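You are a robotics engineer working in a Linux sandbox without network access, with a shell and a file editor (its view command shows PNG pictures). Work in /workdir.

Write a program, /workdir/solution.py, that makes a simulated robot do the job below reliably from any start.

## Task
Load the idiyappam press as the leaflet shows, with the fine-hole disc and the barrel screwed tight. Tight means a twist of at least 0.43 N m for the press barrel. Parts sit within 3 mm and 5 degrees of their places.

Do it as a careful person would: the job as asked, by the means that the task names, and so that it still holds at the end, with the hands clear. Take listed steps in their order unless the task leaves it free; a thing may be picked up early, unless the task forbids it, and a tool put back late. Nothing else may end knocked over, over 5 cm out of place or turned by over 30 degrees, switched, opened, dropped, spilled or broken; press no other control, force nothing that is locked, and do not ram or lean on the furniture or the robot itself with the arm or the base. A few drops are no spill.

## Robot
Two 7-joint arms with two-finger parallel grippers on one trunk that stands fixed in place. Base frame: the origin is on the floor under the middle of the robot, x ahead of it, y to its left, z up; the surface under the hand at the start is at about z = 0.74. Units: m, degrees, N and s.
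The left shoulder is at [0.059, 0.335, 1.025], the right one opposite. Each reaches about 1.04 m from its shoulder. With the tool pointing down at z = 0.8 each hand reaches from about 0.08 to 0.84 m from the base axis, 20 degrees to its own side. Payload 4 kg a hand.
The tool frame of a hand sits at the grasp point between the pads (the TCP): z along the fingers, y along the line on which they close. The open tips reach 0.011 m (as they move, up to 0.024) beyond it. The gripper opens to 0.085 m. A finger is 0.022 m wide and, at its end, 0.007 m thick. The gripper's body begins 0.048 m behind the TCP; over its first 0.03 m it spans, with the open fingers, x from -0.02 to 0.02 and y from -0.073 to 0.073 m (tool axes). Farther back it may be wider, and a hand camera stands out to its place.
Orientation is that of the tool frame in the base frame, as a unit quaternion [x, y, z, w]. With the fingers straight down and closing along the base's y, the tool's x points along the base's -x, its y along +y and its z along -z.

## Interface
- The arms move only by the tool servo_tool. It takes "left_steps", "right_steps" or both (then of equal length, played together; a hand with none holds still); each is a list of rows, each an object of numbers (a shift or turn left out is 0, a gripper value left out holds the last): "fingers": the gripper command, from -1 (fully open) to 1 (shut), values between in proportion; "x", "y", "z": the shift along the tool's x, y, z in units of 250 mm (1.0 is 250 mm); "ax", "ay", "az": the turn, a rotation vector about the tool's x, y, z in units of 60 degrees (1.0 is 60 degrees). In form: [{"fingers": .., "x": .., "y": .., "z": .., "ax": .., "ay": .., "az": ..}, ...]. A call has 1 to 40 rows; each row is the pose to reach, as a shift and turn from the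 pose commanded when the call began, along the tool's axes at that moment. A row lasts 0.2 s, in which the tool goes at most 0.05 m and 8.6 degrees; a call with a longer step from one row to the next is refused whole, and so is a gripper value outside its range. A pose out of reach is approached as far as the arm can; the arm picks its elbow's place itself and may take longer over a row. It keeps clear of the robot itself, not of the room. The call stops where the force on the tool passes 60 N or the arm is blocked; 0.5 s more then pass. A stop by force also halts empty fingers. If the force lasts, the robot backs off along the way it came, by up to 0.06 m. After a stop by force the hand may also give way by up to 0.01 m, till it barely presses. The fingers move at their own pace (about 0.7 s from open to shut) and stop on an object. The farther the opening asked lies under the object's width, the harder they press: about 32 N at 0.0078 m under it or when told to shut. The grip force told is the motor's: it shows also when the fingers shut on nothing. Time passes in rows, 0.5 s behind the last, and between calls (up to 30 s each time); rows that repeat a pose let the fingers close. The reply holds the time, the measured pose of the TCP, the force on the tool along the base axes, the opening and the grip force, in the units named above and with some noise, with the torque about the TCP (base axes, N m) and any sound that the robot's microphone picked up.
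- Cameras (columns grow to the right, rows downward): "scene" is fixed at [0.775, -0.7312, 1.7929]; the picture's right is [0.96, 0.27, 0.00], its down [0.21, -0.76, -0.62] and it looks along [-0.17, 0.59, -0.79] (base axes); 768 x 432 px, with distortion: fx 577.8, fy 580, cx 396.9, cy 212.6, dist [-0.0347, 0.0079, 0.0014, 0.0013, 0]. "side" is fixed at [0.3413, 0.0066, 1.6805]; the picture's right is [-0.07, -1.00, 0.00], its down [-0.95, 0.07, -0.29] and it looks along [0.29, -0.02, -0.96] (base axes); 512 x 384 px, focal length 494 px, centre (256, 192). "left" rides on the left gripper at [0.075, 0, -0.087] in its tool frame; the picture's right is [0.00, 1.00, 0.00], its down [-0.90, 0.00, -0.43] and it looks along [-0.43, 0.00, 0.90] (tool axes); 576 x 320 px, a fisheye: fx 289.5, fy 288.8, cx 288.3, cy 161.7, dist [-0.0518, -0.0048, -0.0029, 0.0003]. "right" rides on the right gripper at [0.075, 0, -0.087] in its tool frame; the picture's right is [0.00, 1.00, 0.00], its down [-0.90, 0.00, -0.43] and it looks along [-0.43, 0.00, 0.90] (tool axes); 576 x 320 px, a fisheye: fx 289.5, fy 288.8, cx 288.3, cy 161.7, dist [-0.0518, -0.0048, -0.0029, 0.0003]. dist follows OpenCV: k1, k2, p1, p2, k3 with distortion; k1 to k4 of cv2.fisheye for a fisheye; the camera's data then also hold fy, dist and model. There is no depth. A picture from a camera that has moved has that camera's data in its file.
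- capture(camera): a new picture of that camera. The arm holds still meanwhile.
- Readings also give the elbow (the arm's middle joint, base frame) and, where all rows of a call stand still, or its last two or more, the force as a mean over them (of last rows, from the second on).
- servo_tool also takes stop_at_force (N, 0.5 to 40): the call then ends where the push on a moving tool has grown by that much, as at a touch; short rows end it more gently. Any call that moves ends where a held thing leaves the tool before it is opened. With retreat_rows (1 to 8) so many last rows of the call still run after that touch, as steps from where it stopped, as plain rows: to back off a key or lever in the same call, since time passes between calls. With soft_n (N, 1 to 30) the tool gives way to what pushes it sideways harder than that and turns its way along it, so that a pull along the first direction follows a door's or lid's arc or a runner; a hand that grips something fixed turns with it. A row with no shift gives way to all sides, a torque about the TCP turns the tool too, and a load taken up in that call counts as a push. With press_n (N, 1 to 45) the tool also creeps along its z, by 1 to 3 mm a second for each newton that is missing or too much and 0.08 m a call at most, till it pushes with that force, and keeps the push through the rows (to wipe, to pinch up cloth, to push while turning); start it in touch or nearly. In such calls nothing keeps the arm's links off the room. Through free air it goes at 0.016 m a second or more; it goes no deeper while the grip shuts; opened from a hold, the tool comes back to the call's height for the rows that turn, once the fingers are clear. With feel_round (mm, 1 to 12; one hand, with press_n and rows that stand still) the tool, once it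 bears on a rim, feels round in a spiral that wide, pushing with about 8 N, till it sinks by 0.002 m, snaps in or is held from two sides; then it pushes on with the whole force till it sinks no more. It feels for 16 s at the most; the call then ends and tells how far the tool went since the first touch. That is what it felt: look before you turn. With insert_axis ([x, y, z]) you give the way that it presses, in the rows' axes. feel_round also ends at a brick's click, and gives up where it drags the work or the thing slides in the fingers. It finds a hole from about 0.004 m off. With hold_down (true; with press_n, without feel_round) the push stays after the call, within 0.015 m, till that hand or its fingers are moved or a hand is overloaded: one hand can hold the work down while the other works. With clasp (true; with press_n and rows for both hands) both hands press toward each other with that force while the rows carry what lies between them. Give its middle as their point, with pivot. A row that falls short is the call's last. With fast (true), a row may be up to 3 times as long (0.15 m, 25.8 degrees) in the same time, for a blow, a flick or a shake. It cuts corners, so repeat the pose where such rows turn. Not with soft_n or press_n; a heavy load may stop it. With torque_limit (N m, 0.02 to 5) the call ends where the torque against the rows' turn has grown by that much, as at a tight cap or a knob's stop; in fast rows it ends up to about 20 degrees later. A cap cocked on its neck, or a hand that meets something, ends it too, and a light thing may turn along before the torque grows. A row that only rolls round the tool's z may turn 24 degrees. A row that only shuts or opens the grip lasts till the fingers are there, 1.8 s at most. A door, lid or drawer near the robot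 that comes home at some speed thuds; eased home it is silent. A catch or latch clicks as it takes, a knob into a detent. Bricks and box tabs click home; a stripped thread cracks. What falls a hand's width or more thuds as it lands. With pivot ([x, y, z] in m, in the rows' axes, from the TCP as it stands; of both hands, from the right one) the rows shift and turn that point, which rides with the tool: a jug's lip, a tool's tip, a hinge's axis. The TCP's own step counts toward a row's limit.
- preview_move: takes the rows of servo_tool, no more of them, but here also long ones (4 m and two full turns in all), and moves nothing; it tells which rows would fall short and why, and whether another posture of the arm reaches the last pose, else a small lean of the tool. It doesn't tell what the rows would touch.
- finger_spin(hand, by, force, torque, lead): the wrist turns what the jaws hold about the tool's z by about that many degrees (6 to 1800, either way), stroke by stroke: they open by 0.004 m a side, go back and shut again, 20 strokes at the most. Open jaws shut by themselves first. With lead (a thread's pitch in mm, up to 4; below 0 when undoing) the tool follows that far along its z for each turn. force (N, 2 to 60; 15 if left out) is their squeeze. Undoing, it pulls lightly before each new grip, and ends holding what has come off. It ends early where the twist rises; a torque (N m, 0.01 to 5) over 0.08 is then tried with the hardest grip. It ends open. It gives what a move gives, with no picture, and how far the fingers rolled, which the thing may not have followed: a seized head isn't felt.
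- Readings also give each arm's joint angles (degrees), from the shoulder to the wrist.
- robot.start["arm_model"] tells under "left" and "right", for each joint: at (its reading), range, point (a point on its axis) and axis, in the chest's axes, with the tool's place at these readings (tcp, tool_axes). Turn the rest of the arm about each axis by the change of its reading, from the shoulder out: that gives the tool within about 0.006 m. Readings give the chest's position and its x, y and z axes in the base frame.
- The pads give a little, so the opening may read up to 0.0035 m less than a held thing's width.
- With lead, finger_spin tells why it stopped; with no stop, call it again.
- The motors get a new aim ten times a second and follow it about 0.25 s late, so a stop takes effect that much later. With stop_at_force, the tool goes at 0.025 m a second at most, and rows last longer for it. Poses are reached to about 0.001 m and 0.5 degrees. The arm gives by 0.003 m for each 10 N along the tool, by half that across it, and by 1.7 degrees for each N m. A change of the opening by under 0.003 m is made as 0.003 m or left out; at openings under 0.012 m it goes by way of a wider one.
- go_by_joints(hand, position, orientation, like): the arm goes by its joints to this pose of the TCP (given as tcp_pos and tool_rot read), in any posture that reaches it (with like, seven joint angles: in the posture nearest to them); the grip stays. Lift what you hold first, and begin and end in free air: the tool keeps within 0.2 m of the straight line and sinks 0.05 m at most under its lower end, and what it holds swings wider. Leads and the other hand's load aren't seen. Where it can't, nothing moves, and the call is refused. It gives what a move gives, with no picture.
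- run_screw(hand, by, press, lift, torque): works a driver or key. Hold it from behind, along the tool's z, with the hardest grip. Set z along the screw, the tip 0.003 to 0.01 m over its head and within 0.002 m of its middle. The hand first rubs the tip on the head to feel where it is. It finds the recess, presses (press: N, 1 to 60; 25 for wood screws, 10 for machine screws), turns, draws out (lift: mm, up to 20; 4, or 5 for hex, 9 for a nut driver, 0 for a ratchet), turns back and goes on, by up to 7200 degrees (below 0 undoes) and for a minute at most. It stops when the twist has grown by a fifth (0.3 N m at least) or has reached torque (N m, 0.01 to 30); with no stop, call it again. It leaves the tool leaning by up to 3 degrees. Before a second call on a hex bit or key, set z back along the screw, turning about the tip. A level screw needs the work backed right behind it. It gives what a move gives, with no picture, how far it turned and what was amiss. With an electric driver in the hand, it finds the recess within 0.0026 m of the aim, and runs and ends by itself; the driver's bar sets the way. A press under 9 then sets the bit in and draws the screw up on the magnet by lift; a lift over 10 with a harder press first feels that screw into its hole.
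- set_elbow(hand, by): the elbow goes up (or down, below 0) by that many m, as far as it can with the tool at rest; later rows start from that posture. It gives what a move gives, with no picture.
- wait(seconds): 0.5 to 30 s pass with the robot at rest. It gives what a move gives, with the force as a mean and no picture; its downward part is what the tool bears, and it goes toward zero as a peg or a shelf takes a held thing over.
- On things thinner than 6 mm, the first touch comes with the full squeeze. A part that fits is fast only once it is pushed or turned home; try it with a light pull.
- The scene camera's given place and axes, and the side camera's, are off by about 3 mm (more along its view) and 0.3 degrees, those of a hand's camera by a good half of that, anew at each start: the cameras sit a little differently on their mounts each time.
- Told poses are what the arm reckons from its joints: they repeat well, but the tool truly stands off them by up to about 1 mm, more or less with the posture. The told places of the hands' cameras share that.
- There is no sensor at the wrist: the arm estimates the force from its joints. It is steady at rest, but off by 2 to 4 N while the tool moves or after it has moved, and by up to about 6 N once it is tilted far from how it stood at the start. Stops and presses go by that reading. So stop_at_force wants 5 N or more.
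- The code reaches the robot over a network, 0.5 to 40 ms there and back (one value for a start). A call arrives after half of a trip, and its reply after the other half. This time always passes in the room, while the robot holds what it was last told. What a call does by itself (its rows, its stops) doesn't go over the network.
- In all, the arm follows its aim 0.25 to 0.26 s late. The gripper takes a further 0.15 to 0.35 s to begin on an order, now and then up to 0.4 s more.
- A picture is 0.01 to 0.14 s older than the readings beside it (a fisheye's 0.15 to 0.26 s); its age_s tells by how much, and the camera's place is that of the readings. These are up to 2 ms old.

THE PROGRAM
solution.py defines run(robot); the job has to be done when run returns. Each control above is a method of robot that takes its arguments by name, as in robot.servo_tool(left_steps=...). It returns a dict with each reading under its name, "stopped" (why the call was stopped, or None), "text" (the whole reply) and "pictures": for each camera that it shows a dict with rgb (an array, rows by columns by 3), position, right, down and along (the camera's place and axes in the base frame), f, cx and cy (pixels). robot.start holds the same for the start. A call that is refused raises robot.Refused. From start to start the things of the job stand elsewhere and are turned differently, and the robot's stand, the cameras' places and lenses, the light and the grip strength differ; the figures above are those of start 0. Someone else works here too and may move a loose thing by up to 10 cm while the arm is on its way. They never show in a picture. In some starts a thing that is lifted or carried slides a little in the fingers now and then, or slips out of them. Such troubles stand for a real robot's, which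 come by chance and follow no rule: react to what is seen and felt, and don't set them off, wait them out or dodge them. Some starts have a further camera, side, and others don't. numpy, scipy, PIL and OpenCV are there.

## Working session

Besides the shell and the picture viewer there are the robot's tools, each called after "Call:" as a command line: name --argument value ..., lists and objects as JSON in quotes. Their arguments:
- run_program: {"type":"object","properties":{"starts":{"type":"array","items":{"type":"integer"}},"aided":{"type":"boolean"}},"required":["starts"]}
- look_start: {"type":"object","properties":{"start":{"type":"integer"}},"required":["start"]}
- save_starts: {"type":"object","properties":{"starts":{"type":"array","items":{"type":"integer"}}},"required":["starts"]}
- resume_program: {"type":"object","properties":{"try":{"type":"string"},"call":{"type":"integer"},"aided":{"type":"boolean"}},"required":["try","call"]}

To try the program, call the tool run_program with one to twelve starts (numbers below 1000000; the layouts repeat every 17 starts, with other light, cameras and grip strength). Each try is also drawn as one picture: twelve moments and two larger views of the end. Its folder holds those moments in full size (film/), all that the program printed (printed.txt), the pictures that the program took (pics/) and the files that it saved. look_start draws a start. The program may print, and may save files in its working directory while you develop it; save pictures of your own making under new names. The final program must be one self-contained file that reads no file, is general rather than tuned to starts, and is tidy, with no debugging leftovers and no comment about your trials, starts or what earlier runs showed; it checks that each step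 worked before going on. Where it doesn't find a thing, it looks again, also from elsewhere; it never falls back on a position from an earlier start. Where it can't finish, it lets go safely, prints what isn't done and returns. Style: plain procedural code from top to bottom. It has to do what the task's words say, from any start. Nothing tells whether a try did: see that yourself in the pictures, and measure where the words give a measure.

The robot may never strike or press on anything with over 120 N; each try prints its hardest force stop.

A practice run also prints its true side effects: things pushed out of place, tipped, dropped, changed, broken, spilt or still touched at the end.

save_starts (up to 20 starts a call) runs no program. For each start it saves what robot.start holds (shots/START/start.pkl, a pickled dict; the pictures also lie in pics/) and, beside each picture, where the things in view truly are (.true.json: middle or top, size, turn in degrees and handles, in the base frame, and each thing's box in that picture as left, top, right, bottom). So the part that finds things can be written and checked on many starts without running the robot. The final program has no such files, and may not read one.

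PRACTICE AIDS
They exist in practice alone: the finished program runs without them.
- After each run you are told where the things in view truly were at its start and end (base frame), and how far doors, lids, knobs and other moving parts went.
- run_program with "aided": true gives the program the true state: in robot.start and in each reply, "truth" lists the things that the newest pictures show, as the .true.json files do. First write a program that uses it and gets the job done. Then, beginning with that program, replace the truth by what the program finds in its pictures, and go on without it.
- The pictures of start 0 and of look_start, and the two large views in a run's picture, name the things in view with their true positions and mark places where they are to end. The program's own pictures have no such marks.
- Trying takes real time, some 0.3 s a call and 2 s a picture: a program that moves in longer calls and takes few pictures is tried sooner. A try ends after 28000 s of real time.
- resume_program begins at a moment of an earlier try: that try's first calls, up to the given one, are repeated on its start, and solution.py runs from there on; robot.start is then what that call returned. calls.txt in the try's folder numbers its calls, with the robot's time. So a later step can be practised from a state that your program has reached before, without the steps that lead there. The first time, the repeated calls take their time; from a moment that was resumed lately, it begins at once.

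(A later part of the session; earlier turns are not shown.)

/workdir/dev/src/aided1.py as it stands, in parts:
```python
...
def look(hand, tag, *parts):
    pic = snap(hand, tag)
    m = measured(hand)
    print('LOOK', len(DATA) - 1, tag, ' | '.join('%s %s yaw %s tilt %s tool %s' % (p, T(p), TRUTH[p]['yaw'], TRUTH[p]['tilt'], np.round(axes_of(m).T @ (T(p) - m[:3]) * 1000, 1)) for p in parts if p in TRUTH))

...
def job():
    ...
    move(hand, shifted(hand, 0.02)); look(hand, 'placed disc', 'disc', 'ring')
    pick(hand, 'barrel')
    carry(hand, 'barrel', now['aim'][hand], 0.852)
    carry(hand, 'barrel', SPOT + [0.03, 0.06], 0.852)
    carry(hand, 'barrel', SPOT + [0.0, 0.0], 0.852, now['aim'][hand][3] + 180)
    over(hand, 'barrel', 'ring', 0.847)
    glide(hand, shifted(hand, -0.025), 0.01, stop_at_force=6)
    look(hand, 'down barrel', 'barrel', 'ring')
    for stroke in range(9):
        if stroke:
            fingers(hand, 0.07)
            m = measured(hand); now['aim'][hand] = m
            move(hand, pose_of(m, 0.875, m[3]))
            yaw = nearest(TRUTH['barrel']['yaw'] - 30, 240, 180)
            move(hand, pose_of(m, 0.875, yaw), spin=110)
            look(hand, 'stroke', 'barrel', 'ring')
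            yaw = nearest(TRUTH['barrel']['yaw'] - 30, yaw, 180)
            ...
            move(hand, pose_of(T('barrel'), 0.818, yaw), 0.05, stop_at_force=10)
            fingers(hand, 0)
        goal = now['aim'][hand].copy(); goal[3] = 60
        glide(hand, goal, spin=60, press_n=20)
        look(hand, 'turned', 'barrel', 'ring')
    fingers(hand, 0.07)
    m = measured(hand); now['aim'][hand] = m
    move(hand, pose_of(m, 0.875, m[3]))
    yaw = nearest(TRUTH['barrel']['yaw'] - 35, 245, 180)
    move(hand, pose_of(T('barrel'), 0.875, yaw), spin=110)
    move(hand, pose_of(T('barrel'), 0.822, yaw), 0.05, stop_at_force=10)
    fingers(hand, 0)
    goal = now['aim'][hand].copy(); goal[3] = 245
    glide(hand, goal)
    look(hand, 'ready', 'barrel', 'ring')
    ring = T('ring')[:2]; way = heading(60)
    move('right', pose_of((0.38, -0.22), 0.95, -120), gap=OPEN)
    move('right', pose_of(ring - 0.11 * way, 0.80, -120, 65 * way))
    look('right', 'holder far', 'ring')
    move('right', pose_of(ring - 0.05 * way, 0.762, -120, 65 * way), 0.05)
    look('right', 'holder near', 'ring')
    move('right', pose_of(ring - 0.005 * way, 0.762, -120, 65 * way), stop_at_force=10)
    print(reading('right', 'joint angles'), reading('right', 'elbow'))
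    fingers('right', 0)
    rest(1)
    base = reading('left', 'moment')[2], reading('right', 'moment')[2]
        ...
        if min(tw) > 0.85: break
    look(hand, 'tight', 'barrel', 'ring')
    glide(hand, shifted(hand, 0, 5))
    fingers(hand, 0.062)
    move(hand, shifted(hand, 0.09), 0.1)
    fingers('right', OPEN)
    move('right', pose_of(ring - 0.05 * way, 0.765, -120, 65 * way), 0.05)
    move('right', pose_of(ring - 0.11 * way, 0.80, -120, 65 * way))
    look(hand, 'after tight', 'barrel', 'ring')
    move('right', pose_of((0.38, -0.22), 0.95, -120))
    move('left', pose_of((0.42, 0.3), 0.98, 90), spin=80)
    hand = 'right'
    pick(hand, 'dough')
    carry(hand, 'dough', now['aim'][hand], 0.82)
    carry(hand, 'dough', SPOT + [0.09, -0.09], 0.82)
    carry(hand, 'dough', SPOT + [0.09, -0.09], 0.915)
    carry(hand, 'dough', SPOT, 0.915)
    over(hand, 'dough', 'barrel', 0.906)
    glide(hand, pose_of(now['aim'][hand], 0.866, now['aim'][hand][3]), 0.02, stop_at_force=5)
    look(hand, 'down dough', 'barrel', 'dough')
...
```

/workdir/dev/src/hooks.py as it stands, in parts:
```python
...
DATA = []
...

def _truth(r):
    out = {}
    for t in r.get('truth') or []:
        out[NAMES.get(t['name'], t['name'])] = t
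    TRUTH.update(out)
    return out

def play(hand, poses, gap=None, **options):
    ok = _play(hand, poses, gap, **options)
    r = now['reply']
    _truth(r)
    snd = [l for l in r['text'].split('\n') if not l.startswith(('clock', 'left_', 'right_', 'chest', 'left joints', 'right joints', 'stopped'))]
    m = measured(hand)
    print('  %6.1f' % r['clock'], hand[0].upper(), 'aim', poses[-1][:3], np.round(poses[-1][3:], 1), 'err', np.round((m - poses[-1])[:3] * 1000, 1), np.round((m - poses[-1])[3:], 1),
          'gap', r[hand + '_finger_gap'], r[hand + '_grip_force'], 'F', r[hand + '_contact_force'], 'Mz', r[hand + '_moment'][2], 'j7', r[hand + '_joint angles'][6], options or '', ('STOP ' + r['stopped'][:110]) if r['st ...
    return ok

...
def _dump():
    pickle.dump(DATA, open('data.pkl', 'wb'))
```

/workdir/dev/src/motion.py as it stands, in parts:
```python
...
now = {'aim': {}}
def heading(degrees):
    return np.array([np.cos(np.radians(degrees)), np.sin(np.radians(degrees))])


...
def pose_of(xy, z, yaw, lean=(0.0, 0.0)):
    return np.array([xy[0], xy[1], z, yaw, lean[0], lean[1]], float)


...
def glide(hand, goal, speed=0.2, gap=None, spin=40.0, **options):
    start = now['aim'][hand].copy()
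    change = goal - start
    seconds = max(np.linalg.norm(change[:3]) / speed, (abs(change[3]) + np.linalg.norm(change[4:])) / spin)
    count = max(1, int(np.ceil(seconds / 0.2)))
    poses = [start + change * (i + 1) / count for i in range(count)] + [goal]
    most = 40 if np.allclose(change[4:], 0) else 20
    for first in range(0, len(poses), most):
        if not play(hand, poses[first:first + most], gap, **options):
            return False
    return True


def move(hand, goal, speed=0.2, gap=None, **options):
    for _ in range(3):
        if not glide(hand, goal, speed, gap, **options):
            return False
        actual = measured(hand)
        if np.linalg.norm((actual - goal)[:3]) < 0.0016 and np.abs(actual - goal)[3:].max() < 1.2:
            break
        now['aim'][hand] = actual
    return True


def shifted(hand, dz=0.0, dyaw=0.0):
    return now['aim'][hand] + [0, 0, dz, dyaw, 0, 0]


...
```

```bash
cd /workdir; cut -c1-230 runs/013_start0/printed.txt | head -170
```

```text
LOOK 0 survey ring [0.661 0.002 0.751] yaw -84.0 tilt 0 tool [-110.  -168.6  249.2] | disc [0.603 0.219 0.757] yaw -95.0 tilt 0 tool [-52.9  48.6 243.1] | barrel [0.707 0.21  0.791] yaw -95.0 tilt 0 tool [-156.9   39.2  209.3] | d
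LOOK 1 survey ring [0.661 0.002 0.751] yaw -84.0 tilt 0 tool [-111.1  172.1  248.7] | disc [0.603 0.219 0.757] yaw -95.0 tilt 0 tool [-52.6 389.  242.8] | barrel [0.707 0.21  0.791] yaw -95.0 tilt 0 tool [-156.6  380.2  208.6] | d
     6.5 R aim [ 0.42 -0.3   0.98] [0. 0. 0.] err [0.2 0.3 0.1] [ 0.   0.3 -0.1] gap 0.0852 0.1 F [1.0, 0.8, 0.9] Mz -0.03 j7 156.9   
     8.6 L aim [0.661 0.002 0.89 ] [30.  0.  0.] err [-0.9 -1.   0.2] [-0.5  0.1  0. ] gap 0.0852 0.1 F [1.8, 0.9, 0.4] Mz -0.05 j7 112.7   
LOOK 2 high ring ring [0.661 0.002 0.751] yaw -84.0 tilt 0 tool [ -1.    0.5 139.2]
     9.9 L aim [0.661 0.002 0.797] [30.  0.  0.] err [-1.3 -0.3  0.3] [-0.5  0.1  0. ] gap 0.0852 0.0 F [1.0, 0.9, 0.2] Mz 0.09 j7 110.3   
LOOK 3 hover ring ring [0.661 0.002 0.751] yaw -84.0 tilt 0 tool [-1.2 -0.4 46.3]
    12.1 L aim [0.661  0.002  0.7635] [30.  0.  0.] err [-0.9 -0.7  0.2] [-0.5  0.1  0. ] gap 0.0852 0.2 F [-0.3, -1.1, 0.4] Mz 0.07 j7 109.8 {'stop_at_force': 10}  
LOOK 4 grasp ring ring [0.661 0.002 0.751] yaw -84.0 tilt 0 tool [-1.1  0.2 12.7]
    13.8 L aim [0.661  0.002  0.7635] [30.  0.  0.] err [-0.7 -0.5  1.2] [-0.5  0.1  0. ] gap 0.0588 31.5 F [0.3, -1.7, -0.2] Mz 0.14 j7 109.8   
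LOOK 5 shut ring ring [0.661 0.002 0.751] yaw -84.0 tilt 0 tool [-0.8  0.1 13.7]
    15.0 L aim [0.661 0.002 0.785] [30.  0.  0.] err [-1.  -0.7  0.4] [-0.5  0.1  0.1] gap 0.0588 31.2 F [0.8, -0.2, -1.2] Mz 0.05 j7 110.2   
LOOK 6 held ring ring [0.661 0.002 0.772] yaw -84.0 tilt 0 tool [-1.2  0.1 13.4]
    18.0 L aim [0.45  0.    0.785] [30.  0.  0.] err [-0.5  0.6  0.7] [-0.5 -0.2 -0.3] gap 0.0588 31.5 F [1.9, 0.2, 0.3] Mz 0.03 j7 84.8   
LOOK 7 held ring ring [0.451 0.001 0.772] yaw -84.0 tilt 0 tool [-1.6 -0.4 13.7]
    19.0 L aim [0.45  0.    0.772] [30.  0.  0.] err [-0.4  0.3  0.9] [-0.5 -0.2 -0.2] gap 0.0588 31.5 F [0.1, -0.6, -2.8] Mz 0.15 j7 84.2   
LOOK 8 held ring ring [0.451 0.001 0.759] yaw -84.0 tilt 0 tool [-1.6 -0.1 13.9]
    20.8 L aim [0.45  0.    0.757] [30.  0.  0.] err [-0.3 -0.1  7.5] [-0.5 -0.2 -0.1] gap 0.0588 31.6 F [0.6, 0.0, 1.7] Mz 0.09 j7 83.8 {'stop_at_force': 5} STOP stopped in row 6 (left hand): the force on the tool changed by as m
    22.6 L aim [ 0.4497 -0.0001  0.7645] [29.5 -0.2 -0.1] err [0.  0.  0.1] [0. 0. 0.] gap 0.0852 0.1 F [0.6, 0.1, 1.6] Mz 0.08 j7 83.8   
    23.7 L aim [ 0.4497 -0.0001  0.8045] [29.5 -0.2 -0.1] err [-0.5  0.6  0.9] [0. 0. 0.] gap 0.0852 0.1 F [0.1, 0.5, -2.5] Mz -0.03 j7 85.5   
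LOOK 9 placed ring ring [0.451 0.001 0.751] yaw -84.0 tilt 0 tool [-2.  -0.5 54.4]
    25.1 L aim [0.45 0.   0.9 ] [29.5  0.   0. ] err [-0.5  0.2  0.8] [ 0.1  0.2 -0.3] gap 0.0852 0.1 F [0.9, 1.0, -0.6] Mz 0.12 j7 89.5   
    27.3 L aim [0.603 0.219 0.89 ] [85.  0.  0.] err [-1.1  1.1  0.4] [ 0.1  0.2 -0.2] gap 0.0704 0.2 F [1.1, -1.4, -0.8] Mz 0.05 j7 71.3   
    28.2 L aim [0.603 0.219 0.89 ] [85.  0.  0.] err [ 0.   0.3 -0.3] [0.1 0.  0.2] gap 0.0704 0.0 F [0.5, 0.6, 0.0] Mz 0.06 j7 71.1   
LOOK 10 high disc disc [0.603 0.219 0.757] yaw -95.0 tilt 0 tool [  0.7  -0.  132.7]
    29.6 L aim [0.603 0.219 0.793] [85.  0.  0.] err [-0.5 -0.1 -0.3] [0.1 0.  0.2] gap 0.0704 0.0 F [0.3, -1.5, -0.2] Mz 0.01 j7 68.7   
LOOK 11 hover disc disc [0.603 0.219 0.757] yaw -95.0 tilt 0 tool [-0.  -0.5 35.7]
    31.1 L aim [0.603  0.219  0.7745] [85.  0.  0.] err [-0.5  0.6  0.2] [0.1 0.  0.2] gap 0.0704 0.0 F [0.5, 2.2, 2.6] Mz 0.03 j7 68.3 {'stop_at_force': 10}  
LOOK 12 grasp disc disc [0.603 0.219 0.757] yaw -95.0 tilt 0 tool [ 0.6 -0.6 17.7]
    32.9 L aim [0.603  0.219  0.7745] [85.  0.  0.] err [-0.4  0.5  0.6] [0.1 0.  0.2] gap 0.0488 12.3 F [0.5, 2.2, 2.7] Mz 0.03 j7 68.3   
LOOK 13 shut disc disc [0.602 0.219 0.757] yaw -95.0 tilt 1 tool [ 0.6  0.6 18.1]
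    34.1 L aim [0.603 0.219 0.797] [85.  0.  0.] err [-0.3 -0.4  0.9] [0.1 0.1 0.1] gap 0.0488 11.9 F [1.2, 1.0, -1.0] Mz -0.09 j7 68.8   
LOOK 14 held disc disc [0.602 0.218 0.78 ] yaw -95.0 tilt 0 tool [ 0.7  0.7 17.9]
    37.5 L aim [0.45  0.03  0.797] [85.  0.  0.] err [ 0.  -0.9 -0.3] [0.1 0.1 0.1] gap 0.0488 12.6 F [1.7, 0.4, -1.1] Mz 0.09 j7 41.6   
LOOK 15 held disc disc [0.45  0.029 0.779] yaw -95.0 tilt 1 tool [ 0.1  0.  17.7]
    38.7 L aim [0.451  0.0011 0.792 ] [85.  0.  0.] err [ 0.1 -1.1 -0.7] [0.1 0.  0.2] gap 0.0488 12.4 F [1.1, 0.7, -0.1] Mz -0.02 j7 39.7   
LOOK 16 held disc disc [0.451 0.    0.774] yaw -95.0 tilt 1 tool [ 0.1  0.1 17.3]
    41.9 L aim [0.451  0.0011 0.777 ] [85.  0.  0.] err [ 0.4 -0.3  6.4] [0.1 0.  0.2] gap 0.0488 12.4 F [0.7, 1.1, 0.5] Mz 0.14 j7 39.6 {'stop_at_force': 5} STOP stopped in row 13 (left hand): the force on the tool changed by as 
LOOK 17 down disc disc [0.451 0.001 0.766] yaw -95.0 tilt 1 tool [-0.1  0.4 17.4] | ring [0.451 0.001 0.751] yaw -84.0 tilt 0 tool [-0.1  0.4 32.4]
    43.5 L aim [0.4514 0.0008 0.7834] [85.1  0.   0.2] err [0. 0. 0.] [0. 0. 0.] gap 0.0556 0.3 F [0.6, 0.9, 0.0] Mz 0.14 j7 39.6   
    44.4 L aim [0.4514 0.0008 0.8034] [85.1  0.   0.2] err [0.2 0.  0.2] [ 0.   0.1 -0.1] gap 0.0556 0.1 F [1.2, -0.5, -0.6] Mz 0.01 j7 40.1   
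LOOK 18 placed disc disc [0.451 0.001 0.745] yaw -95.0 tilt 0 tool [-0.1  0.7 58.6] | ring [0.451 0.001 0.751] yaw -84.0 tilt 0 tool [-0.1  0.7 52.6]
    45.8 L aim [0.4514 0.0008 0.89  ] [85.1  0.   0. ] err [ 0.2 -0.1 -0.2] [0.  0.1 0.1] gap 0.0556 0.0 F [-0.6, 1.2, -0.5] Mz -0.05 j7 42.5   
    48.3 L aim [0.707 0.21  0.899] [55.  0.  0.] err [-1.1  1.1 -0.5] [-0.1 -0.1  0.1] gap 0.0808 0.0 F [-1.1, 0.0, 1.7] Mz -0.03 j7 105.0   
    49.2 L aim [0.707 0.21  0.899] [55.  0.  0.] err [ 0.5 -1.2  0.3] [-0.1 -0.1  0.1] gap 0.0808 0.0 F [0.2, 0.2, 0.1] Mz 0.05 j7 104.9   
LOOK 19 high barrel barrel [0.707 0.21  0.791] yaw -95.0 tilt 0 tool [ -0.6   0.9 108.3]
    50.2 L aim [0.707 0.21  0.874] [55.  0.  0.] err [ 0.6 -0.7  0.5] [ 0.  -0.1  0.1] gap 0.0808 0.1 F [1.3, 0.5, 0.1] Mz -0.02 j7 104.3   
LOOK 20 hover barrel barrel [0.707 0.21  0.791] yaw -95.0 tilt 0 tool [-0.2  0.7 83.5]
    53.1 L aim [0.707 0.21  0.822] [55.  0.  0.] err [ 0.3 -1.2  0.3] [-0.1 -0.1  0.1] gap 0.0808 0.0 F [-0.5, -0.9, 0.9] Mz 0.13 j7 103.3 {'stop_at_force': 10}  
LOOK 21 grasp barrel barrel [0.707 0.21  0.791] yaw -95.0 tilt 0 tool [-0.8  0.9 31.3]
    55.4 L aim [0.707 0.21  0.822] [55.  0.  0.] err [ 0.3 -0.8  0.1] [ 0.2  0.  -0.3] gap 0.0496 31.5 F [1.5, -0.4, 0.8] Mz 0.03 j7 103.2   
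LOOK 22 shut barrel barrel [0.708 0.21  0.791] yaw -95.0 tilt 0 tool [-1.2 -0.  31.1]
    56.6 L aim [0.707 0.21  0.852] [55.  0.  0.] err [ 0.5 -0.7  0.7] [ 0.2  0.  -0.3] gap 0.0496 31.6 F [0.7, -0.4, -6.7] Mz -0.1 j7 103.8   
LOOK 23 held barrel barrel [0.708 0.21  0.822] yaw -95.0 tilt 0 tool [-1.   0.1 30.7]
    60.1 L aim [0.48  0.06  0.852] [55.  0.  0.] err [ 1.2 -0.9  0.4] [ 0.2  0.  -0.3] gap 0.0496 31.7 F [3.4, -0.2, -3.2] Mz 0.0 j7 74.4   
LOOK 24 held barrel barrel [0.481 0.06  0.822] yaw -95.0 tilt 0 tool [-0.7  0.8 30.4]
    65.5 L aim [0.45  0.    0.852] [235.   0.   0.] err [ 0.8 -2.1  0.7] [-0.1  0.1 -0.2] gap 0.0496 31.4 F [0.9, 2.1, -4.3] Mz -0.12 j7 -82.0   
    66.5 L aim [0.45  0.    0.852] [235.   0.   0.] err [0.3 0.6 0.1] [ 0.4  0.1 -0.2] gap 0.0496 31.9 F [1.5, 0.1, -3.5] Mz -0.01 j7 -82.2   
LOOK 25 held barrel barrel [ 0.449 -0.001  0.821] yaw 85.0 tilt 0 tool [-2.  -0.3 31.1]
    67.4 L aim [0.4523 0.0026 0.847 ] [235.   0.   0.] err [ 0.6  0.8 -0.2] [ 0.4  0.1 -0.2] gap 0.0496 31.8 F [2.4, 0.2, -1.1] Mz 0.0 j7 -81.7   
LOOK 26 held barrel barrel [0.452 0.002 0.816] yaw 85.0 tilt 0 tool [-1.6 -0.1 30.8]
    68.4 L aim [0.4519 0.0024 0.847 ] [235.   0.   0.] err [ 0.   0.6 -0.5] [ 0.4  0.1 -0.2] gap 0.0496 31.4 F [0.6, 0.7, -2.0] Mz 0.02 j7 -81.7   
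LOOK 27 held barrel barrel [0.451 0.002 0.816] yaw 85.0 tilt 0 tool [-1.3 -0.3 30.5]
    71.3 L aim [0.4519 0.0024 0.822 ] [235.   0.   0.] err [0.4 0.  8.7] [ 0.3 -0.1 -0.1] gap 0.0496 31.7 F [1.1, -1.5, -0.6] Mz 0.13 j7 -81.3 {'stop_at_force': 6} STOP stopped in row 11 (left hand): the force on the tool changed 
LOOK 28 down barrel barrel [0.451 0.002 0.8  ] yaw 85.0 tilt 0 tool [-1.  -0.8 30.7] | ring [0.451 0.002 0.751] yaw -84.0 tilt 0 tool [-0.9 -0.8 79.7]
    76.5 L aim [0.4523 0.0024 0.8307] [60.  -0.1 -0.1] err [ -0.9  -2.4 -11.3] [ 0.   0.4 -0. ] gap 0.0492 30.2 F [-3.0, 1.4, 15.0] Mz 0.06 j7 59.5 {'press_n': 20}  
LOOK 29 turned barrel [0.452 0.001 0.799] yaw -86.0 tilt 0 tool [-1.1  0.1 20.4] | ring [0.452 0.001 0.751] yaw -87.0 tilt 0 tool [-1.1  0.4 68.4]
    79.0 L aim [0.4523 0.0024 0.8307] [60.  -0.1 -0.1] err [ -1.2  -2.1 -11.3] [ 0.   0.4 -0. ] gap 0.0708 0.0 F [1.4, 1.2, 0.5] Mz 0.06 j7 59.4   
    80.1 L aim [0.4511 0.0003 0.875 ] [60.  0.  0.] err [ 1.3  2.3 -9.9] [ 0.  -0.2  0.3] gap 0.0708 0.2 F [-0.5, 0.8, -1.1] Mz 0.0 j7 61.7   
    81.0 L aim [0.4511 0.0003 0.875 ] [60.  0.  0.] err [-0.3  0.2  0.1] [ 0.  -0.1 -0.2] gap 0.0708 0.2 F [-0.1, -0.8, -0.8] Mz -0.1 j7 61.9   
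    84.4 L aim [0.4511 0.0003 0.875 ] [244.   0.   0.] err [ 0.  -0.2  0.3] [ 0.   0.  -0.3] gap 0.0708 0.1 F [1.8, -0.9, 0.3] Mz 0.07 j7 -66.4   
LOOK 30 stroke barrel [0.452 0.002 0.799] yaw -86.0 tilt 0 tool [ 2.4 -0.2 76.3] | ring [0.452 0.002 0.751] yaw -87.0 tilt 0 tool [  2.6  -0.3 124.3]
    85.4 L aim [0.452 0.002 0.875] [244.   0.   0.] err [ 0.1 -0.5  0.2] [-0.1  0.1 -0.1] gap 0.0708 0.1 F [2.0, -0.7, 0.3] Mz 0.07 j7 -66.2   
    88.4 L aim [0.452 0.002 0.818] [244.   0.   0.] err [0.1 0.6 0. ] [-0.1  0.1 -0.1] gap 0.0708 0.0 F [-0.1, -0.9, -1.0] Mz 0.09 j7 -63.3 {'stop_at_force': 10}  
    90.8 L aim [0.452 0.002 0.818] [244.   0.   0.] err [0.2 0.4 0.3] [-0.1  0.1 -0.1] gap 0.0496 31.5 F [-0.2, -1.2, -1.3] Mz 0.1 j7 -63.3   
    96.3 L aim [0.452 0.002 0.818] [60.  0.  0.] err [ 0.  -0.4 -2.4] [ 0.1 -0.1 -0.1] gap 0.0492 30.6 F [-2.0, 3.2, 21.2] Mz 0.28 j7 86.2 {'press_n': 20}  
LOOK 31 turned barrel [0.452 0.002 0.798] yaw 94.0 tilt 0 tool [-0.4  0.2 17.6] | ring [0.452 0.002 0.751] yaw -87.0 tilt 0 tool [-0.5  0.1 64.6]
    98.8 L aim [0.452 0.002 0.818] [60.  0.  0.] err [-0.3 -0.2 -2.4] [ 0.  -0.1 -0.1] gap 0.07 0.0 F [2.7, 0.5, 1.8] Mz 0.16 j7 86.1   
    99.9 L aim [0.4517 0.0018 0.875 ] [60.  0.  0.] err [ 0.5  1.1 -9.8] [ 0.   0.1 -0.1] gap 0.07 0.1 F [1.3, 1.6, 0.3] Mz -0.12 j7 85.2   
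   100.8 L aim [0.4517 0.0018 0.875 ] [60.  0.  0.] err [-0.1 -0.7 -0.5] [ 0.   0.1 -0.1] gap 0.07 0.1 F [-0.3, -0.3, -0.9] Mz -0.1 j7 84.9   
   104.2 L aim [0.4517 0.0018 0.875 ] [244.   0.   0.] err [ 0.1 -0.4 -1. ] [ 0.2  0.2 -0.1] gap 0.07 0.0 F [0.9, -0.1, 1.6] Mz 0.07 j7 -58.8   
LOOK 32 stroke barrel [0.452 0.002 0.798] yaw 94.0 tilt 0 tool [ 0.7 -0.4 76. ] | ring [0.452 0.002 0.751] yaw -87.0 tilt 0 tool [  0.7  -0.6 123. ]
   105.2 L aim [0.452 0.002 0.875] [244.   0.   0.] err [-0.2 -0.6 -0.9] [ 0.1  0.2 -0. ] gap 0.07 0.2 F [0.9, -0.1, 1.7] Mz 0.07 j7 -58.7   
   108.2 L aim [0.452 0.002 0.818] [244.   0.   0.] err [-0.5  0.1 -1. ] [ 0.1  0.2 -0. ] gap 0.07 0.0 F [0.5, -0.7, 1.3] Mz 0.06 j7 -55.9 {'stop_at_force': 10}  
   110.0 L aim [0.452 0.002 0.818] [244.   0.   0.] err [-0.2 -0.4 -0.7] [ 0.1  0.1 -0.2] gap 0.0496 31.9 F [-0.2, -0.3, -0.7] Mz 0.07 j7 -56.0   
   115.5 L aim [0.452 0.002 0.818] [60.  0.  0.] err [ 0.6 -0.1 -3.8] [0.1 0.1 0.2] gap 0.0492 31.0 F [-3.5, 3.2, 18.6] Mz 0.15 j7 101.0 {'press_n': 20}  
LOOK 33 turned barrel [0.452 0.002 0.797] yaw -86.0 tilt 0 tool [ 0.3  0.6 17.2] | ring [0.452 0.002 0.751] yaw -88.0 tilt 0 tool [ 0.5  0.6 63.2]
   117.5 L aim [0.452 0.002 0.818] [60.  0.  0.] err [ 0.5  0.1 -3.8] [-0.1  0.   0.2] gap 0.07 0.1 F [0.2, -0.7, 0.7] Mz 0.08 j7 101.0   
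   118.6 L aim [0.4525 0.0021 0.875 ] [59.9  0.   0. ] err [ -1.2  -0.6 -10. ] [-0.1 -0.1 -0.2] gap 0.07 0.1 F [1.0, -1.1, 1.3] Mz -0.1 j7 98.6   
   119.5 L aim [0.4525 0.0021 0.875 ] [59.9  0.   0. ] err [ 0.6  0.2 -0.4] [-0.1 -0.2 -0.1] gap 0.07 0.0 F [1.3, -1.3, -1.0] Mz -0.14 j7 98.3   
   123.2 L aim [0.4525 0.0021 0.875 ] [244.   0.   0.] err [ 0.7  0.  -0.1] [ 0.2 -0.1  0.1] gap 0.07 0.1 F [0.4, -0.5, -0.2] Mz 0.11 j7 -57.8   
LOOK 34 stroke barrel [0.452 0.002 0.797] yaw -86.0 tilt 0 tool [-0.7 -0.9 77.9] | ring [0.452 0.002 0.751] yaw -88.0 tilt 0 tool [ -0.7  -0.8 123.9]
   124.2 L aim [0.452 0.002 0.875] [244.   0.   0.] err [ 1.  -0.2 -0.3] [0.2 0.1 0.1] gap 0.07 0.1 F [0.5, 0.5, -0.7] Mz 0.1 j7 -57.9   
   127.2 L aim [0.452 0.002 0.818] [244.   0.   0.] err [ 0.   0.4 -0.9] [0.2 0.1 0.1] gap 0.07 0.0 F [0.2, 0.7, 0.6] Mz 0.01 j7 -55.2 {'stop_at_force': 10}  
   129.4 L aim [0.452 0.002 0.818] [244.   0.   0.] err [ 0.1  0.3 -0.7] [0.2 0.1 0.1] gap 0.0496 31.8 F [0.9, 0.7, -0.1] Mz 0.01 j7 -55.2   
   134.9 L aim [0.452 0.002 0.818] [60.  0.  0.] err [ 0.2 -0.6 -4.5] [ 0.1 -0.  -0.2] gap 0.0492 30.1 F [-3.4, 1.4, 20.9] Mz 0.07 j7 104.1 {'press_n': 20}  
LOOK 35 turned barrel [0.452 0.002 0.796] yaw 94.0 tilt 0 tool [-0.5  0.5 17.5] | ring [0.452 0.002 0.751] yaw -88.0 tilt 0 tool [-0.6  0.5 62.5]
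   136.9 L aim [0.452 0.002 0.818] [60.  0.  0.] err [ 0.2 -0.2 -4.5] [ 0.  -0.1 -0.2] gap 0.07 0.0 F [2.2, -0.3, 1.5] Mz 0.08 j7 104.0   
   138.1 L aim [0.4522 0.0018 0.875 ] [60.  0.  0.] err [  0.1   0.2 -10.7] [0.1 0.3 0.4] gap 0.07 0.1 F [-0.2, 0.2, -3.0] Mz 0.04 j7 100.5   
   139.0 L aim [0.4522 0.0018 0.875 ] [60.  0.  0.] err [-0.3  0.2 -0.2] [ 0.1 -0.  -0.2] gap 0.07 0.0 F [0.9, 1.3, -1.4] Mz -0.06 j7 101.4   
   142.6 L aim [0.4522 0.0018 0.875 ] [244.   0.   0.] err [-0.3  0.5 -0.5] [ 0.2  0.  -0.3] gap 0.07 0.1 F [-1.1, -0.9, 1.8] Mz -0.04 j7 -57.6   
LOOK 36 stroke barrel [0.452 0.002 0.796] yaw 94.0 tilt 0 tool [ 0.1  0.  78.5] | ring [0.452 0.002 0.751] yaw -88.0 tilt 0 tool [  0.2  -0.1 123.5]
   143.6 L aim [0.452 0.002 0.875] [244.   0.   0.] err [-0.1  0.2 -0.2] [ 0.1 -0.1 -0.3] gap 0.07 0.1 F [-1.1, -0.9, 1.8] Mz -0.05 j7 -57.6   
   146.6 L aim [0.452 0.002 0.818] [244.   0.   0.] err [-0.6  0.1 -0.3] [ 0.1  0.  -0.3] gap 0.07 0.1 F [1.1, 0.1, 2.2] Mz 0.08 j7 -54.9 {'stop_at_force': 10}  
   148.3 L aim [0.452 0.002 0.818] [244.   0.   0.] err [-0.3 -0.1  0.1] [ 0.1  0.1 -0.2] gap 0.0496 32.2 F [1.2, -0.5, 1.5] Mz 0.07 j7 -54.9   
   153.9 L aim [0.452 0.002 0.818] [60.  0.  0.] err [ 0.6  0.3 -5.9] [0.2 0.  0. ] gap 0.0492 30.8 F [-2.8, 4.5, 19.4] Mz 0.15 j7 103.6 {'press_n': 20}  
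LOOK 37 turned barrel [0.452 0.002 0.795] yaw -86.0 tilt 0 tool [ 0.6  0.4 17.1] | ring [0.452 0.002 0.751] yaw -89.0 tilt 0 tool [ 0.6  0.4 61.1]
   156.1 L aim [0.452 0.002 0.818] [60.  0.  0.] err [ 0.5  0.4 -5.9] [0.2 0.  0. ] gap 0.07 0.0 F [2.5, 0.0, -1.2] Mz 0.05 j7 103.5   
   157.2 L aim [0.4525 0.0024 0.875 ] [60.2  0.   0. ] err [-1.1  0.1 -9.7] [ 0.   0.1 -0.1] gap 0.07 0.1 F [1.4, 1.8, 0.7] Mz -0.07 j7 100.5   
   158.1 L aim [0.4525 0.0024 0.875 ] [60.2  0.   0. ] err [ 0.8 -0.7 -0.6] [0. 0. 0.] gap 0.07 0.0 F [0.4, 0.1, -1.7] Mz -0.14 j7 100.7   
   161.8 L aim [0.4525 0.0024 0.875 ] [244.   0.   0.] err [ 0.5 -0.6 -0.8] [ 0.  -0.1 -0.1] gap 0.07 0.1 F [1.2, 0.3, -0.7] Mz -0.02 j7 -56.5   
LOOK 38 stroke barrel [0.452 0.002 0.795] yaw -86.0 tilt 0 tool [-0.1 -0.9 79.2] | ring [0.452 0.002 0.751] yaw -89.0 tilt 0 tool [ -0.   -0.9 123.2]
   162.8 L aim [0.452 0.002 0.875] [244.   0.   0.] err [ 1.1 -0.2 -0.6] [-0.1 -0.  -0.2] gap 0.07 0.1 F [1.1, 0.3, -0.7] Mz -0.03 j7 -56.4   
   165.8 L aim [0.452 0.002 0.818] [244.   0.   0.] err [ 0.3 -0.4 -1. ] [-0.1 -0.2 -0.1] gap 0.07 0.0 F [1.0, -0.9, -0.7] Mz 0.07 j7 -54.0 {'stop_at_force': 10}  
   167.3 L aim [0.452 0.002 0.818] [244.   0.   0.] err [ 0.3 -0.4 -0.9] [-0.1 -0.2 -0.1] gap 0.0496 31.6 F [1.0, -0.8, -0.6] Mz 0.05 j7 -54.0   
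   172.8 L aim [0.452 0.002 0.818] [60.  0.  0.] err [ 1.4 -0.6 -6.9] [0. 0. 0.] gap 0.0492 30.7 F [-3.6, 0.8, 18.1] Mz -0.02 j7 106.7 {'press_n': 20}  
LOOK 39 turned barrel [0.453 0.001 0.794] yaw 94.0 tilt 0 tool [ 0.5  0.1 17.1] | ring [0.453 0.001 0.751] yaw -92.0 tilt 0 tool [ 0.5  0.1 60.1]
   174.8 L aim [0.452 0.002 0.818] [60.  0.  0.] err [ 1.2 -0.3 -6.9] [0. 0. 0.] gap 0.07 0.0 F [-0.6, 0.1, -1.3] Mz -0.03 j7 106.5   
   176.0 L aim [0.4532 0.0017 0.875 ] [60.  0.  0.] err [ -0.9   0.4 -10.8] [0. 0. 0.] gap 0.07 0.0 F [1.6, -0.2, -0.6] Mz -0.14 j7 104.0   
   176.9 L aim [0.4532 0.0017 0.875 ] [60.  0.  0.] err [ 0.3 -0.3  0. ] [ 0.   0.1 -0.1] gap 0.07 0.1 F [1.4, -0.1, -2.5] Mz -0.1 j7 103.4   
   180.6 L aim [0.4532 0.0017 0.875 ] [244.   0.   0.] err [ 0.4 -0.3 -0.6] [-0.1  0.   0. ] gap 0.07 0.1 F [0.8, -1.1, 0.2] Mz -0.05 j7 -56.7   
LOOK 40 stroke barrel [0.453 0.002 0.794] yaw 94.0 tilt 0 tool [ 0.3 -0.8 80.4] | ring [0.453 0.002 0.751] yaw -91.0 tilt 0 tool [  0.3  -0.8 123.4]
   181.5 L aim [0.453 0.002 0.875] [244.   0.   0.] err [ 0.6 -0.6 -0.3] [-0.2  0.   0. ] gap 0.07 0.0 F [0.8, -1.1, 0.2] Mz -0.05 j7 -56.6   
   184.6 L aim [0.453 0.002 0.818] [244.   0.   0.] err [-0.1 -0.3  0. ] [-0.2  0.2 -0. ] gap 0.07 0.1 F [-0.1, -0.5, 2.4] Mz 0.13 j7 -54.1 {'stop_at_force': 10}  
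   186.6 L aim [0.453 0.002 0.818] [244.   0.   0.] err [ 0.  -0.4 -0.1] [-0.2  0.2 -0. ] gap 0.0496 32.3 F [-0.2, -0.4, 2.3] Mz 0.12 j7 -54.1   
   192.1 L aim [0.453 0.002 0.818] [60.  0.  0.] err [ 1.1 -3.3 -7.3] [ 0.3  0.  -0.3] gap 0.0492 30.9 F [-1.8, -0.6, 20.1] Mz 0.2 j7 106.2 {'press_n': 20}  
LOOK 41 turned barrel [ 0.454 -0.001  0.794] yaw -86.0 tilt 0 tool [-0.3  0.3 16.7] | ring [ 0.454 -0.001  0.751] yaw 112.0 tilt 0 tool [-0.4  0.4 59.7]
   194.3 L aim [0.453 0.002 0.818] [60.  0.  0.] err [ 1.  -2.9 -7.2] [ 0.3 -0.  -0.2] gap 0.07 0.1 F [1.5, 1.2, -2.1] Mz -0.02 j7 106.0   
   195.4 L aim [ 0.454  -0.0009  0.875 ] [60.3  0.   0. ] err [ -1.3   2.8 -11.7] [-0.5 -0.1 -0.2] gap 0.07 0.1 F [0.1, -2.8, -0.7] Mz -0.17 j7 104.4   
   196.4 L aim [ 0.454  -0.0009  0.875 ] [60.3  0.   0. ] err [0.  0.  0.5] [-0.1 -0.2  0.4] gap 0.07 0.0 F [0.4, -0.8, -0.6] Mz -0.11 j7 102.6   
   200.0 L aim [ 0.454  -0.0009  0.875 ] [244.   0.   0.] err [ 1.  -0.4 -0.8] [0.  0.2 0.4] gap 0.07 0.2 F [-0.3, -0.7, -2.9] Mz 0.05 j7 -57.5   
LOOK 42 stroke barrel [ 0.454 -0.001  0.794] yaw -86.0 tilt 0 tool [-0.7 -1.  80.2] | ring [ 0.454 -0.001  0.751] yaw 112.0 tilt 0 tool [ -1.1  -1.  123.2]
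   201.0 L aim [ 0.454 -0.001  0.875] [244.   0.   0.] err [ 0.9 -0.4 -0.4] [-0.1  0.1  0.2] gap 0.07 0.0 F [-0.3, -0.6, -2.8] Mz 0.05 j7 -57.4   
   204.0 L aim [ 0.454 -0.001  0.818] [244.   0.   0.] err [-0.1  0.3 -0.4] [-0.1  0.1  0.2] gap 0.07 0.0 F [-1.2, -0.7, 0.9] Mz 0.13 j7 -54.9 {'stop_at_force': 10}  
   205.8 L aim [ 0.454 -0.001  0.818] [244.   0.   0.] err [-0.2  0.3 -0.2] [0.2 0.1 0.2] gap 0.0496 31.4 F [-1.2, -1.0, 0.2] Mz 0.1 j7 -55.2   
   211.3 L aim [ 0.454 -0.001  0.818] [60.  0.  0.] err [ 1.4 -3.4 -7.2] [0.3 0.1 0.1] gap 0.0492 31.1 F [-0.8, -0.5, 19.0] Mz 0.12 j7 105.3 {'press_n': 20}  
LOOK 43 turned barrel [ 0.455 -0.005  0.794] yaw 94.0 tilt 0 tool [ 0.7  0.1 16.8] | ring [ 0.455 -0.005  0.751] yaw -66.0 tilt 0 tool [ 0.8  0.1 59.8]
   213.3 L aim [ 0.454 -0.001  0.818] [60.  0.  0.] err [ 1.2 -3.3 -7.2] [0.3 0.1 0.2] gap 0.07 0.0 F [1.8, 0.0, -1.7] Mz 0.04 j7 105.1   
   214.4 L aim [ 0.4552 -0.0043  0.875 ] [60.3  0.   0. ] err [ -0.2   3.9 -11.4] [0.  0.1 0.1] gap 0.07 0.1 F [0.0, 0.7, -2.4] Mz -0.09 j7 103.2   
   215.3 L aim [ 0.4552 -0.0043  0.875 ] [60.3  0.   0. ] err [-0.4 -0.8 -0.2] [ 0.  -0.4 -0.1] gap 0.07 0.0 F [0.5, 1.1, -0.9] Mz -0.14 j7 102.2   
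   219.0 L aim [ 0.4552 -0.0043  0.875 ] [244.   0.   0.] err [-0.6 -0.6 -0.6] [ 0.1 -0.1  0.1] gap 0.07 0.2 F [0.4, -1.5, -2.2] Mz -0.06 j7 -58.2   
LOOK 44 stroke barrel [ 0.455 -0.004  0.794] yaw 94.0 tilt 0 tool [ 0.9  0.1 80.4] | ring [ 0.455 -0.004  0.751] yaw -66.0 tilt 0 tool [  0.9   0.2 123.4]
   220.0 L aim [ 0.455 -0.004  0.875] [244.   0.   0.] err [-0.4 -1.  -0.4] [ 0.  -0.2  0. ] gap 0.07 0.1 F [0.4, -1.5, -2.1] Mz -0.04 j7 -58.1   
   223.0 L aim [ 0.455 -0.004  0.818] [244.   0.   0.] err [-0.9 -0.5 -1.1] [ 0.  -0.2  0. ] gap 0.07 0.0 F [1.4, -0.3, 2.3] Mz -0.02 j7 -55.6 {'stop_at_force': 10}  
   225.2 L aim [ 0.455 -0.004  0.818] [244.   0.   0.] err [-0.5 -0.7 -0.8] [ 0.  -0.2  0. ] gap 0.0496 31.5 F [1.2, 0.3, 2.3] Mz -0.03 j7 -55.6   
   230.8 L aim [ 0.455 -0.004  0.818] [60.  0.  0.] err [ 0.3 -4.1 -7. ] [ 0.1 -0.1 -0.2] gap 0.0492 30.8 F [-0.7, -0.9, 19.3] Mz 0.31 j7 104.9 {'press_n': 20}  
LOOK 45 turned barrel [ 0.455 -0.008  0.794] yaw -86.0 tilt 0 tool [-0.   0.3 17. ] | ring [ 0.455 -0.008  0.751] yaw 114.0 tilt 0 tool [-0.2  0.3 60. ]
   233.2 L aim [ 0.455 -0.004  0.818] [60.  0.  0.] err [ 0.2 -4.  -7. ] [ 0.1 -0.1 -0.2] gap 0.07 0.1 F [1.6, 0.0, -1.0] Mz 0.12 j7 104.8   
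   234.3 L aim [ 0.4552 -0.008   0.875 ] [60.1  0.   0. ] err [ -1.2   3.5 -12.3] [ 0.  -0.3  0.2] gap 0.07 0.1 F [0.5, -0.5, -0.7] Mz -0.07 j7 101.7   
   235.2 L aim [ 0.4552 -0.008   0.875 ] [60.1  0.   0. ] err [ 0.5  0.  -0.5] [ 0.   0.3 -0.1] gap 0.07 0.1 F [0.9, 0.7, -0.5] Mz -0.01 j7 101.6   
   238.8 L aim [ 0.455 -0.008  0.875] [239.   0.   0.] err [ 0.2 -0.3  0.1] [-0.4  0.2  0.3] gap 0.07 0.1 F [0.2, 0.2, 0.2] Mz -0.03 j7 -54.7   
   241.7 L aim [ 0.455 -0.008  0.822] [239.   0.   0.] err [ 0.1 -0.1  0. ] [-0.4  0.2  0.3] gap 0.07 0.1 F [-0.2, -1.9, 0.5] Mz 0.08 j7 -52.2 {'stop_at_force': 10}  
   243.4 L aim [ 0.455 -0.008  0.822] [239.   0.   0.] err [ 0.  -0.1  0.2] [-0.4  0.2  0.3] gap 0.0492 32.2 F [-0.5, -1.7, 0.5] Mz 0.11 j7 -52.2   
   244.3 L aim [ 0.455 -0.008  0.822] [245.   0.   0.] err [-0.1  0.1  0.1] [-0.2  0.2  0.3] gap 0.0492 31.7 F [-1.2, -1.2, -0.6] Mz 0.04 j7 -58.3   
LOOK 46 ready barrel [ 0.455 -0.008  0.794] yaw -80.0 tilt 0 tool [-0.2  0.1 28.1] | ring [ 0.455 -0.008  0.751] yaw 119.0 tilt 0 tool [-0.5  0.  71.1]
   248.1 R aim [ 0.38 -0.22  0.95] [-120.    0.    0.] err [-0.1 -0.4 -0.2] [-0.3  0.4 -0.2] gap 0.0852 0.1 F [0.0, -0.6, 0.3] Mz -0.02 j7 32.0   
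   250.5 R aim [ 0.4    -0.1033  0.8   ] [-120.    32.5   56.3] err [ -5.5 -40.1  51.3] [  0.3 -11.  -19.5] gap 0.0852 0.1 F [-2.0, -0.3, 1.9] Mz -0.33 j7 88.7   ['right hand out of reach, approached as far as the arm can: row 7 (
   251.2 R aim [ 0.4    -0.1033  0.8   ] [-120.    32.5   56.3] err [ -5.5 -40.   51.3] [  0.3 -11.  -19.5] gap 0.0852 0.1 F [-2.0, -0.3, 2.0] Mz -0.34 j7 88.7   ['right hand out of reach, approached as far as the arm can: row 1 (
   252.0 R aim [ 0.4    -0.1033  0.8   ] [-120.    32.5   56.3] err [ -5.4 -40.   51.3] [  0.3 -11.  -19.5] gap 0.0852 0.1 F [-1.9, -0.3, 2.0] Mz -0.32 j7 88.7   ['right hand out of reach, approached as far as the arm can: row 1 (
LOOK 47 holder far ring [ 0.455 -0.008  0.751] yaw 119.0 tilt 0 tool [ 40.8 -15.8 173.5]
   253.3 R aim [ 0.43   -0.0513  0.762 ] [-120.    32.5   56.3] err [-31.2 -84.8  82.3] [  0.4 -10.7 -17.9] gap 0.0852 0.0 F [-1.7, -0.1, 0.2] Mz -0.26 j7 120.8   ['right hand out of reach, approached as far as the arm can: row 2 
   254.4 R aim [ 0.43   -0.0513  0.762 ] [-120.    32.5   56.3] err [-23.9 -71.5  69.8] [  0.2  -9.7 -15.1] gap 0.0852 0.0 F [-1.7, 0.4, -0.8] Mz -0.35 j7 122.3   ['right hand out of reach, approached as far as the arm can: row 3 
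   257.3 R aim [ 0.43   -0.0513  0.762 ] [-120.    32.5   56.3] err [-0.6 -0.1  0.5] [ 0.1 -0.1  0.2] gap 0.0852 0.2 F [-3.9, 0.5, 0.1] Mz -0.39 j7 127.7   
LOOK 48 holder near ring [ 0.455 -0.008  0.751] yaw 119.0 tilt 0 tool [10.7  0.6 50.6]
   259.9 R aim [ 0.4525 -0.0123  0.762 ] [-120.    32.5   56.3] err [-0.4  0.   0.6] [0.1 0.1 0.2] gap 0.0852 0.0 F [-2.0, 0.5, -0.6] Mz -0.34 j7 117.8 {'stop_at_force': 10}  
[-35.1 112.1 -71.  134.2  -7.8 -49.2 117.8] [ 0.375  -0.5629  0.8721]
   262.1 R aim [ 0.4525 -0.0123  0.762 ] [-120.    32.5   56.3] err [-0.4 -0.1  0.6] [ 0.1 -0.1  0.2] gap 0.058 32.1 F [-2.1, 0.7, -0.6] Mz -0.23 j7 117.9   
   264.8 L aim [ 0.455 -0.008  0.822] [242.5   0.    0. ] err [0.3 0.1 0.1] [0.4 0.2 0.1] gap 0.0492 31.9 F [0.2, -0.7, 1.4] Mz 0.24 j7 -56.4   
twist [0.32 0.46] 0.058 -83.0 118.0
   265.9 L aim [ 0.455 -0.008  0.822] [240.   0.   0.] err [0.3 0.  0.1] [0.7 0.2 0.3] gap 0.0492 31.3 F [0.3, 0.0, 0.0] Mz 0.49 j7 -54.4   
```

View /workdir/runs/013_start0/film.png

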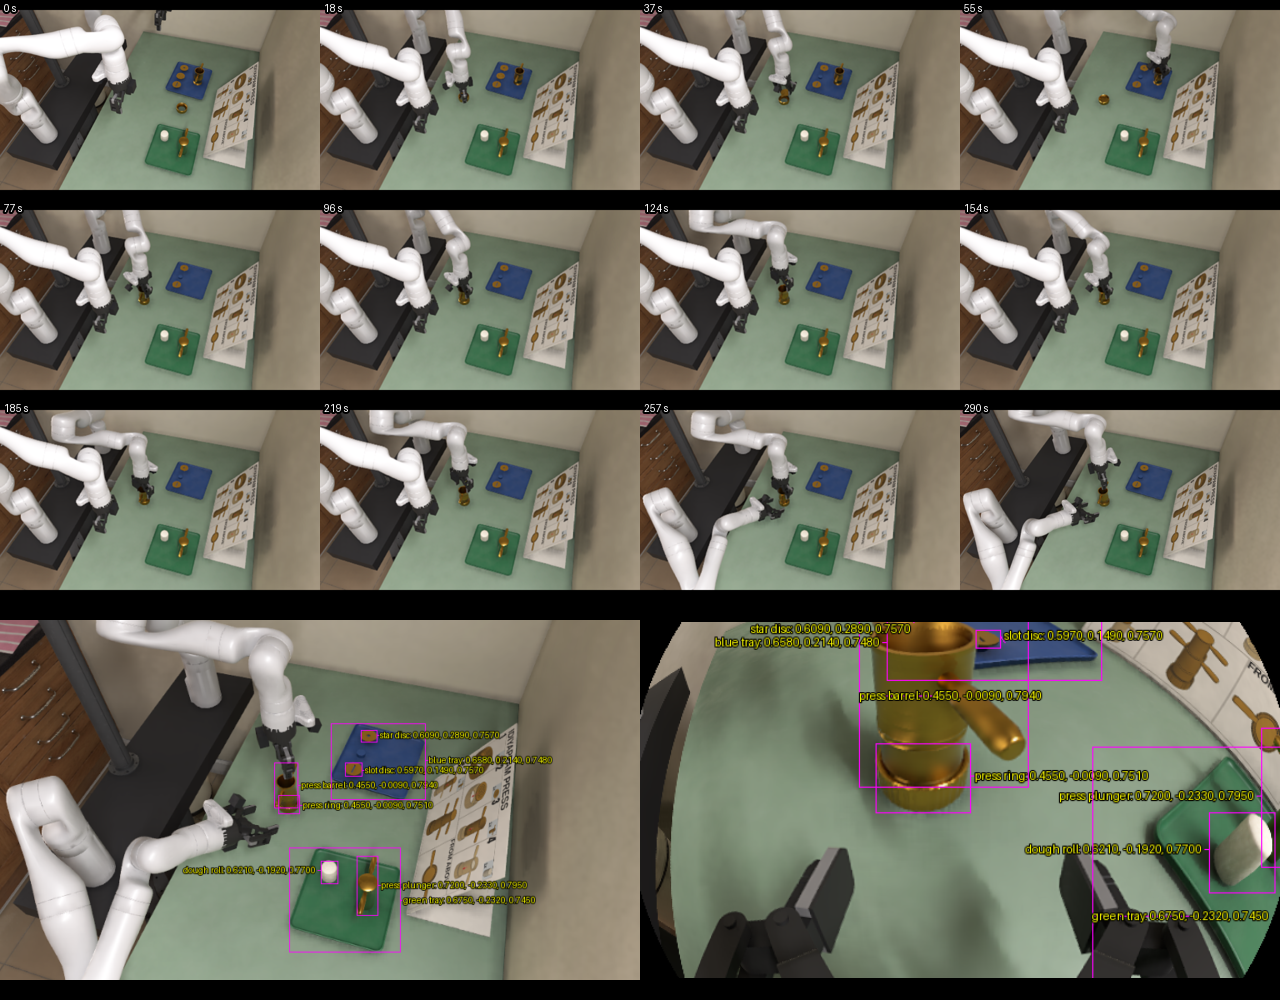

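```bash
cd /workdir; grep -A14 "twist \[0.32" runs/013_start0/printed.txt | cut -c1-200 | grep -E "twist|LOOK"; python3 - <<'E'
import re
s=open('dev/src/motion.py').read()
s=s.replace("""    change = goal - start
    seconds""","""    change = goal - start
    if not np.allclose(change[[0, 1, 2, 4, 5]], 0):
        spin = min(spin, 40.0)
    seconds""")
s=s.replace("""            break
        now['aim'][hand] = actual
    return True""","""            return True
        now['aim'][hand] = actual
    return np.linalg.norm((actual - goal)[:3]) < 0.004""")
open('dev/src/motion.py','w').write(s)
s=open('dev/src/hooks.py').read()
s=s.replace("    print('  %6.1f'","    _log(bool(snd) or bool(r['stopped'] and 'as was asked' not in r['stopped']), '  %6.1f'")
s=s.replace("def _truth(r):","""FULL = []
_print = print
def _log(loud, *a):
    FULL.append(' '.join(map(str, a)))
    if loud: _print(*a)
def print(*a): _log(True, *a)

def _truth(r):""")
s=s.replace("    pickle.dump(DATA","    open('full.txt', 'w').write('\\n'.join(FULL) + '\\n')\n    pickle.dump(DATA")
open('dev/src/hooks.py','w').write(s)
s=open('dev/src/aided1.py').read()
s=s.replace("heading(60)","heading(80)").replace("-120","-100").replace("(0.38, -0.22), 0.95","(0.44, -0.2), 0.93").replace("245, 180","265, 180").replace("goal[3] = 245","goal[3] = 265")
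s=s.replace("ring - 0.11 * way, 0.80,","ring - 0.09 * way, 0.80,").replace("range(9)","range(7)")
s=s.replace("""    look(hand, 'after tight', 'barrel', 'ring')
    move('right', pose_of((0.44, -0.2), 0.93, -100))
    move('left', pose_of((0.42, 0.3), 0.98, 90), spin=80)""","""    look(hand, 'after tight', 'barrel', 'ring')
    move('left', shifted('left', 0.03)); move('left', shifted('left', 0, -170), spin=110)
    move('left', pose_of((0.42, 0.3), 0.98, 90))
    move('right', pose_of((0.44, -0.2), 0.93, -100))""")
open('dev/src/aided1.py','w').write(s)
E
cat dev/src/motion.py dev/src/hooks.py dev/src/aided1.py > solution.py
```

```text
twist [0.32 0.46] 0.058 -83.0 118.0
twist [0.57 0.66] 0.058 -85.0 117.0
twist [0.64 0.73] 0.058 -87.0 116.0
twist [0.69 0.84] 0.0576 -88.0 116.0
twist [0.64 0.78] 0.0576 -88.0 116.0
twist [0.46 0.63] 0.0576 -88.0 116.0
twist [0.3  0.57] 0.0576 -88.0 116.0
twist [0.33 0.54] 0.0576 -88.0 116.0
```

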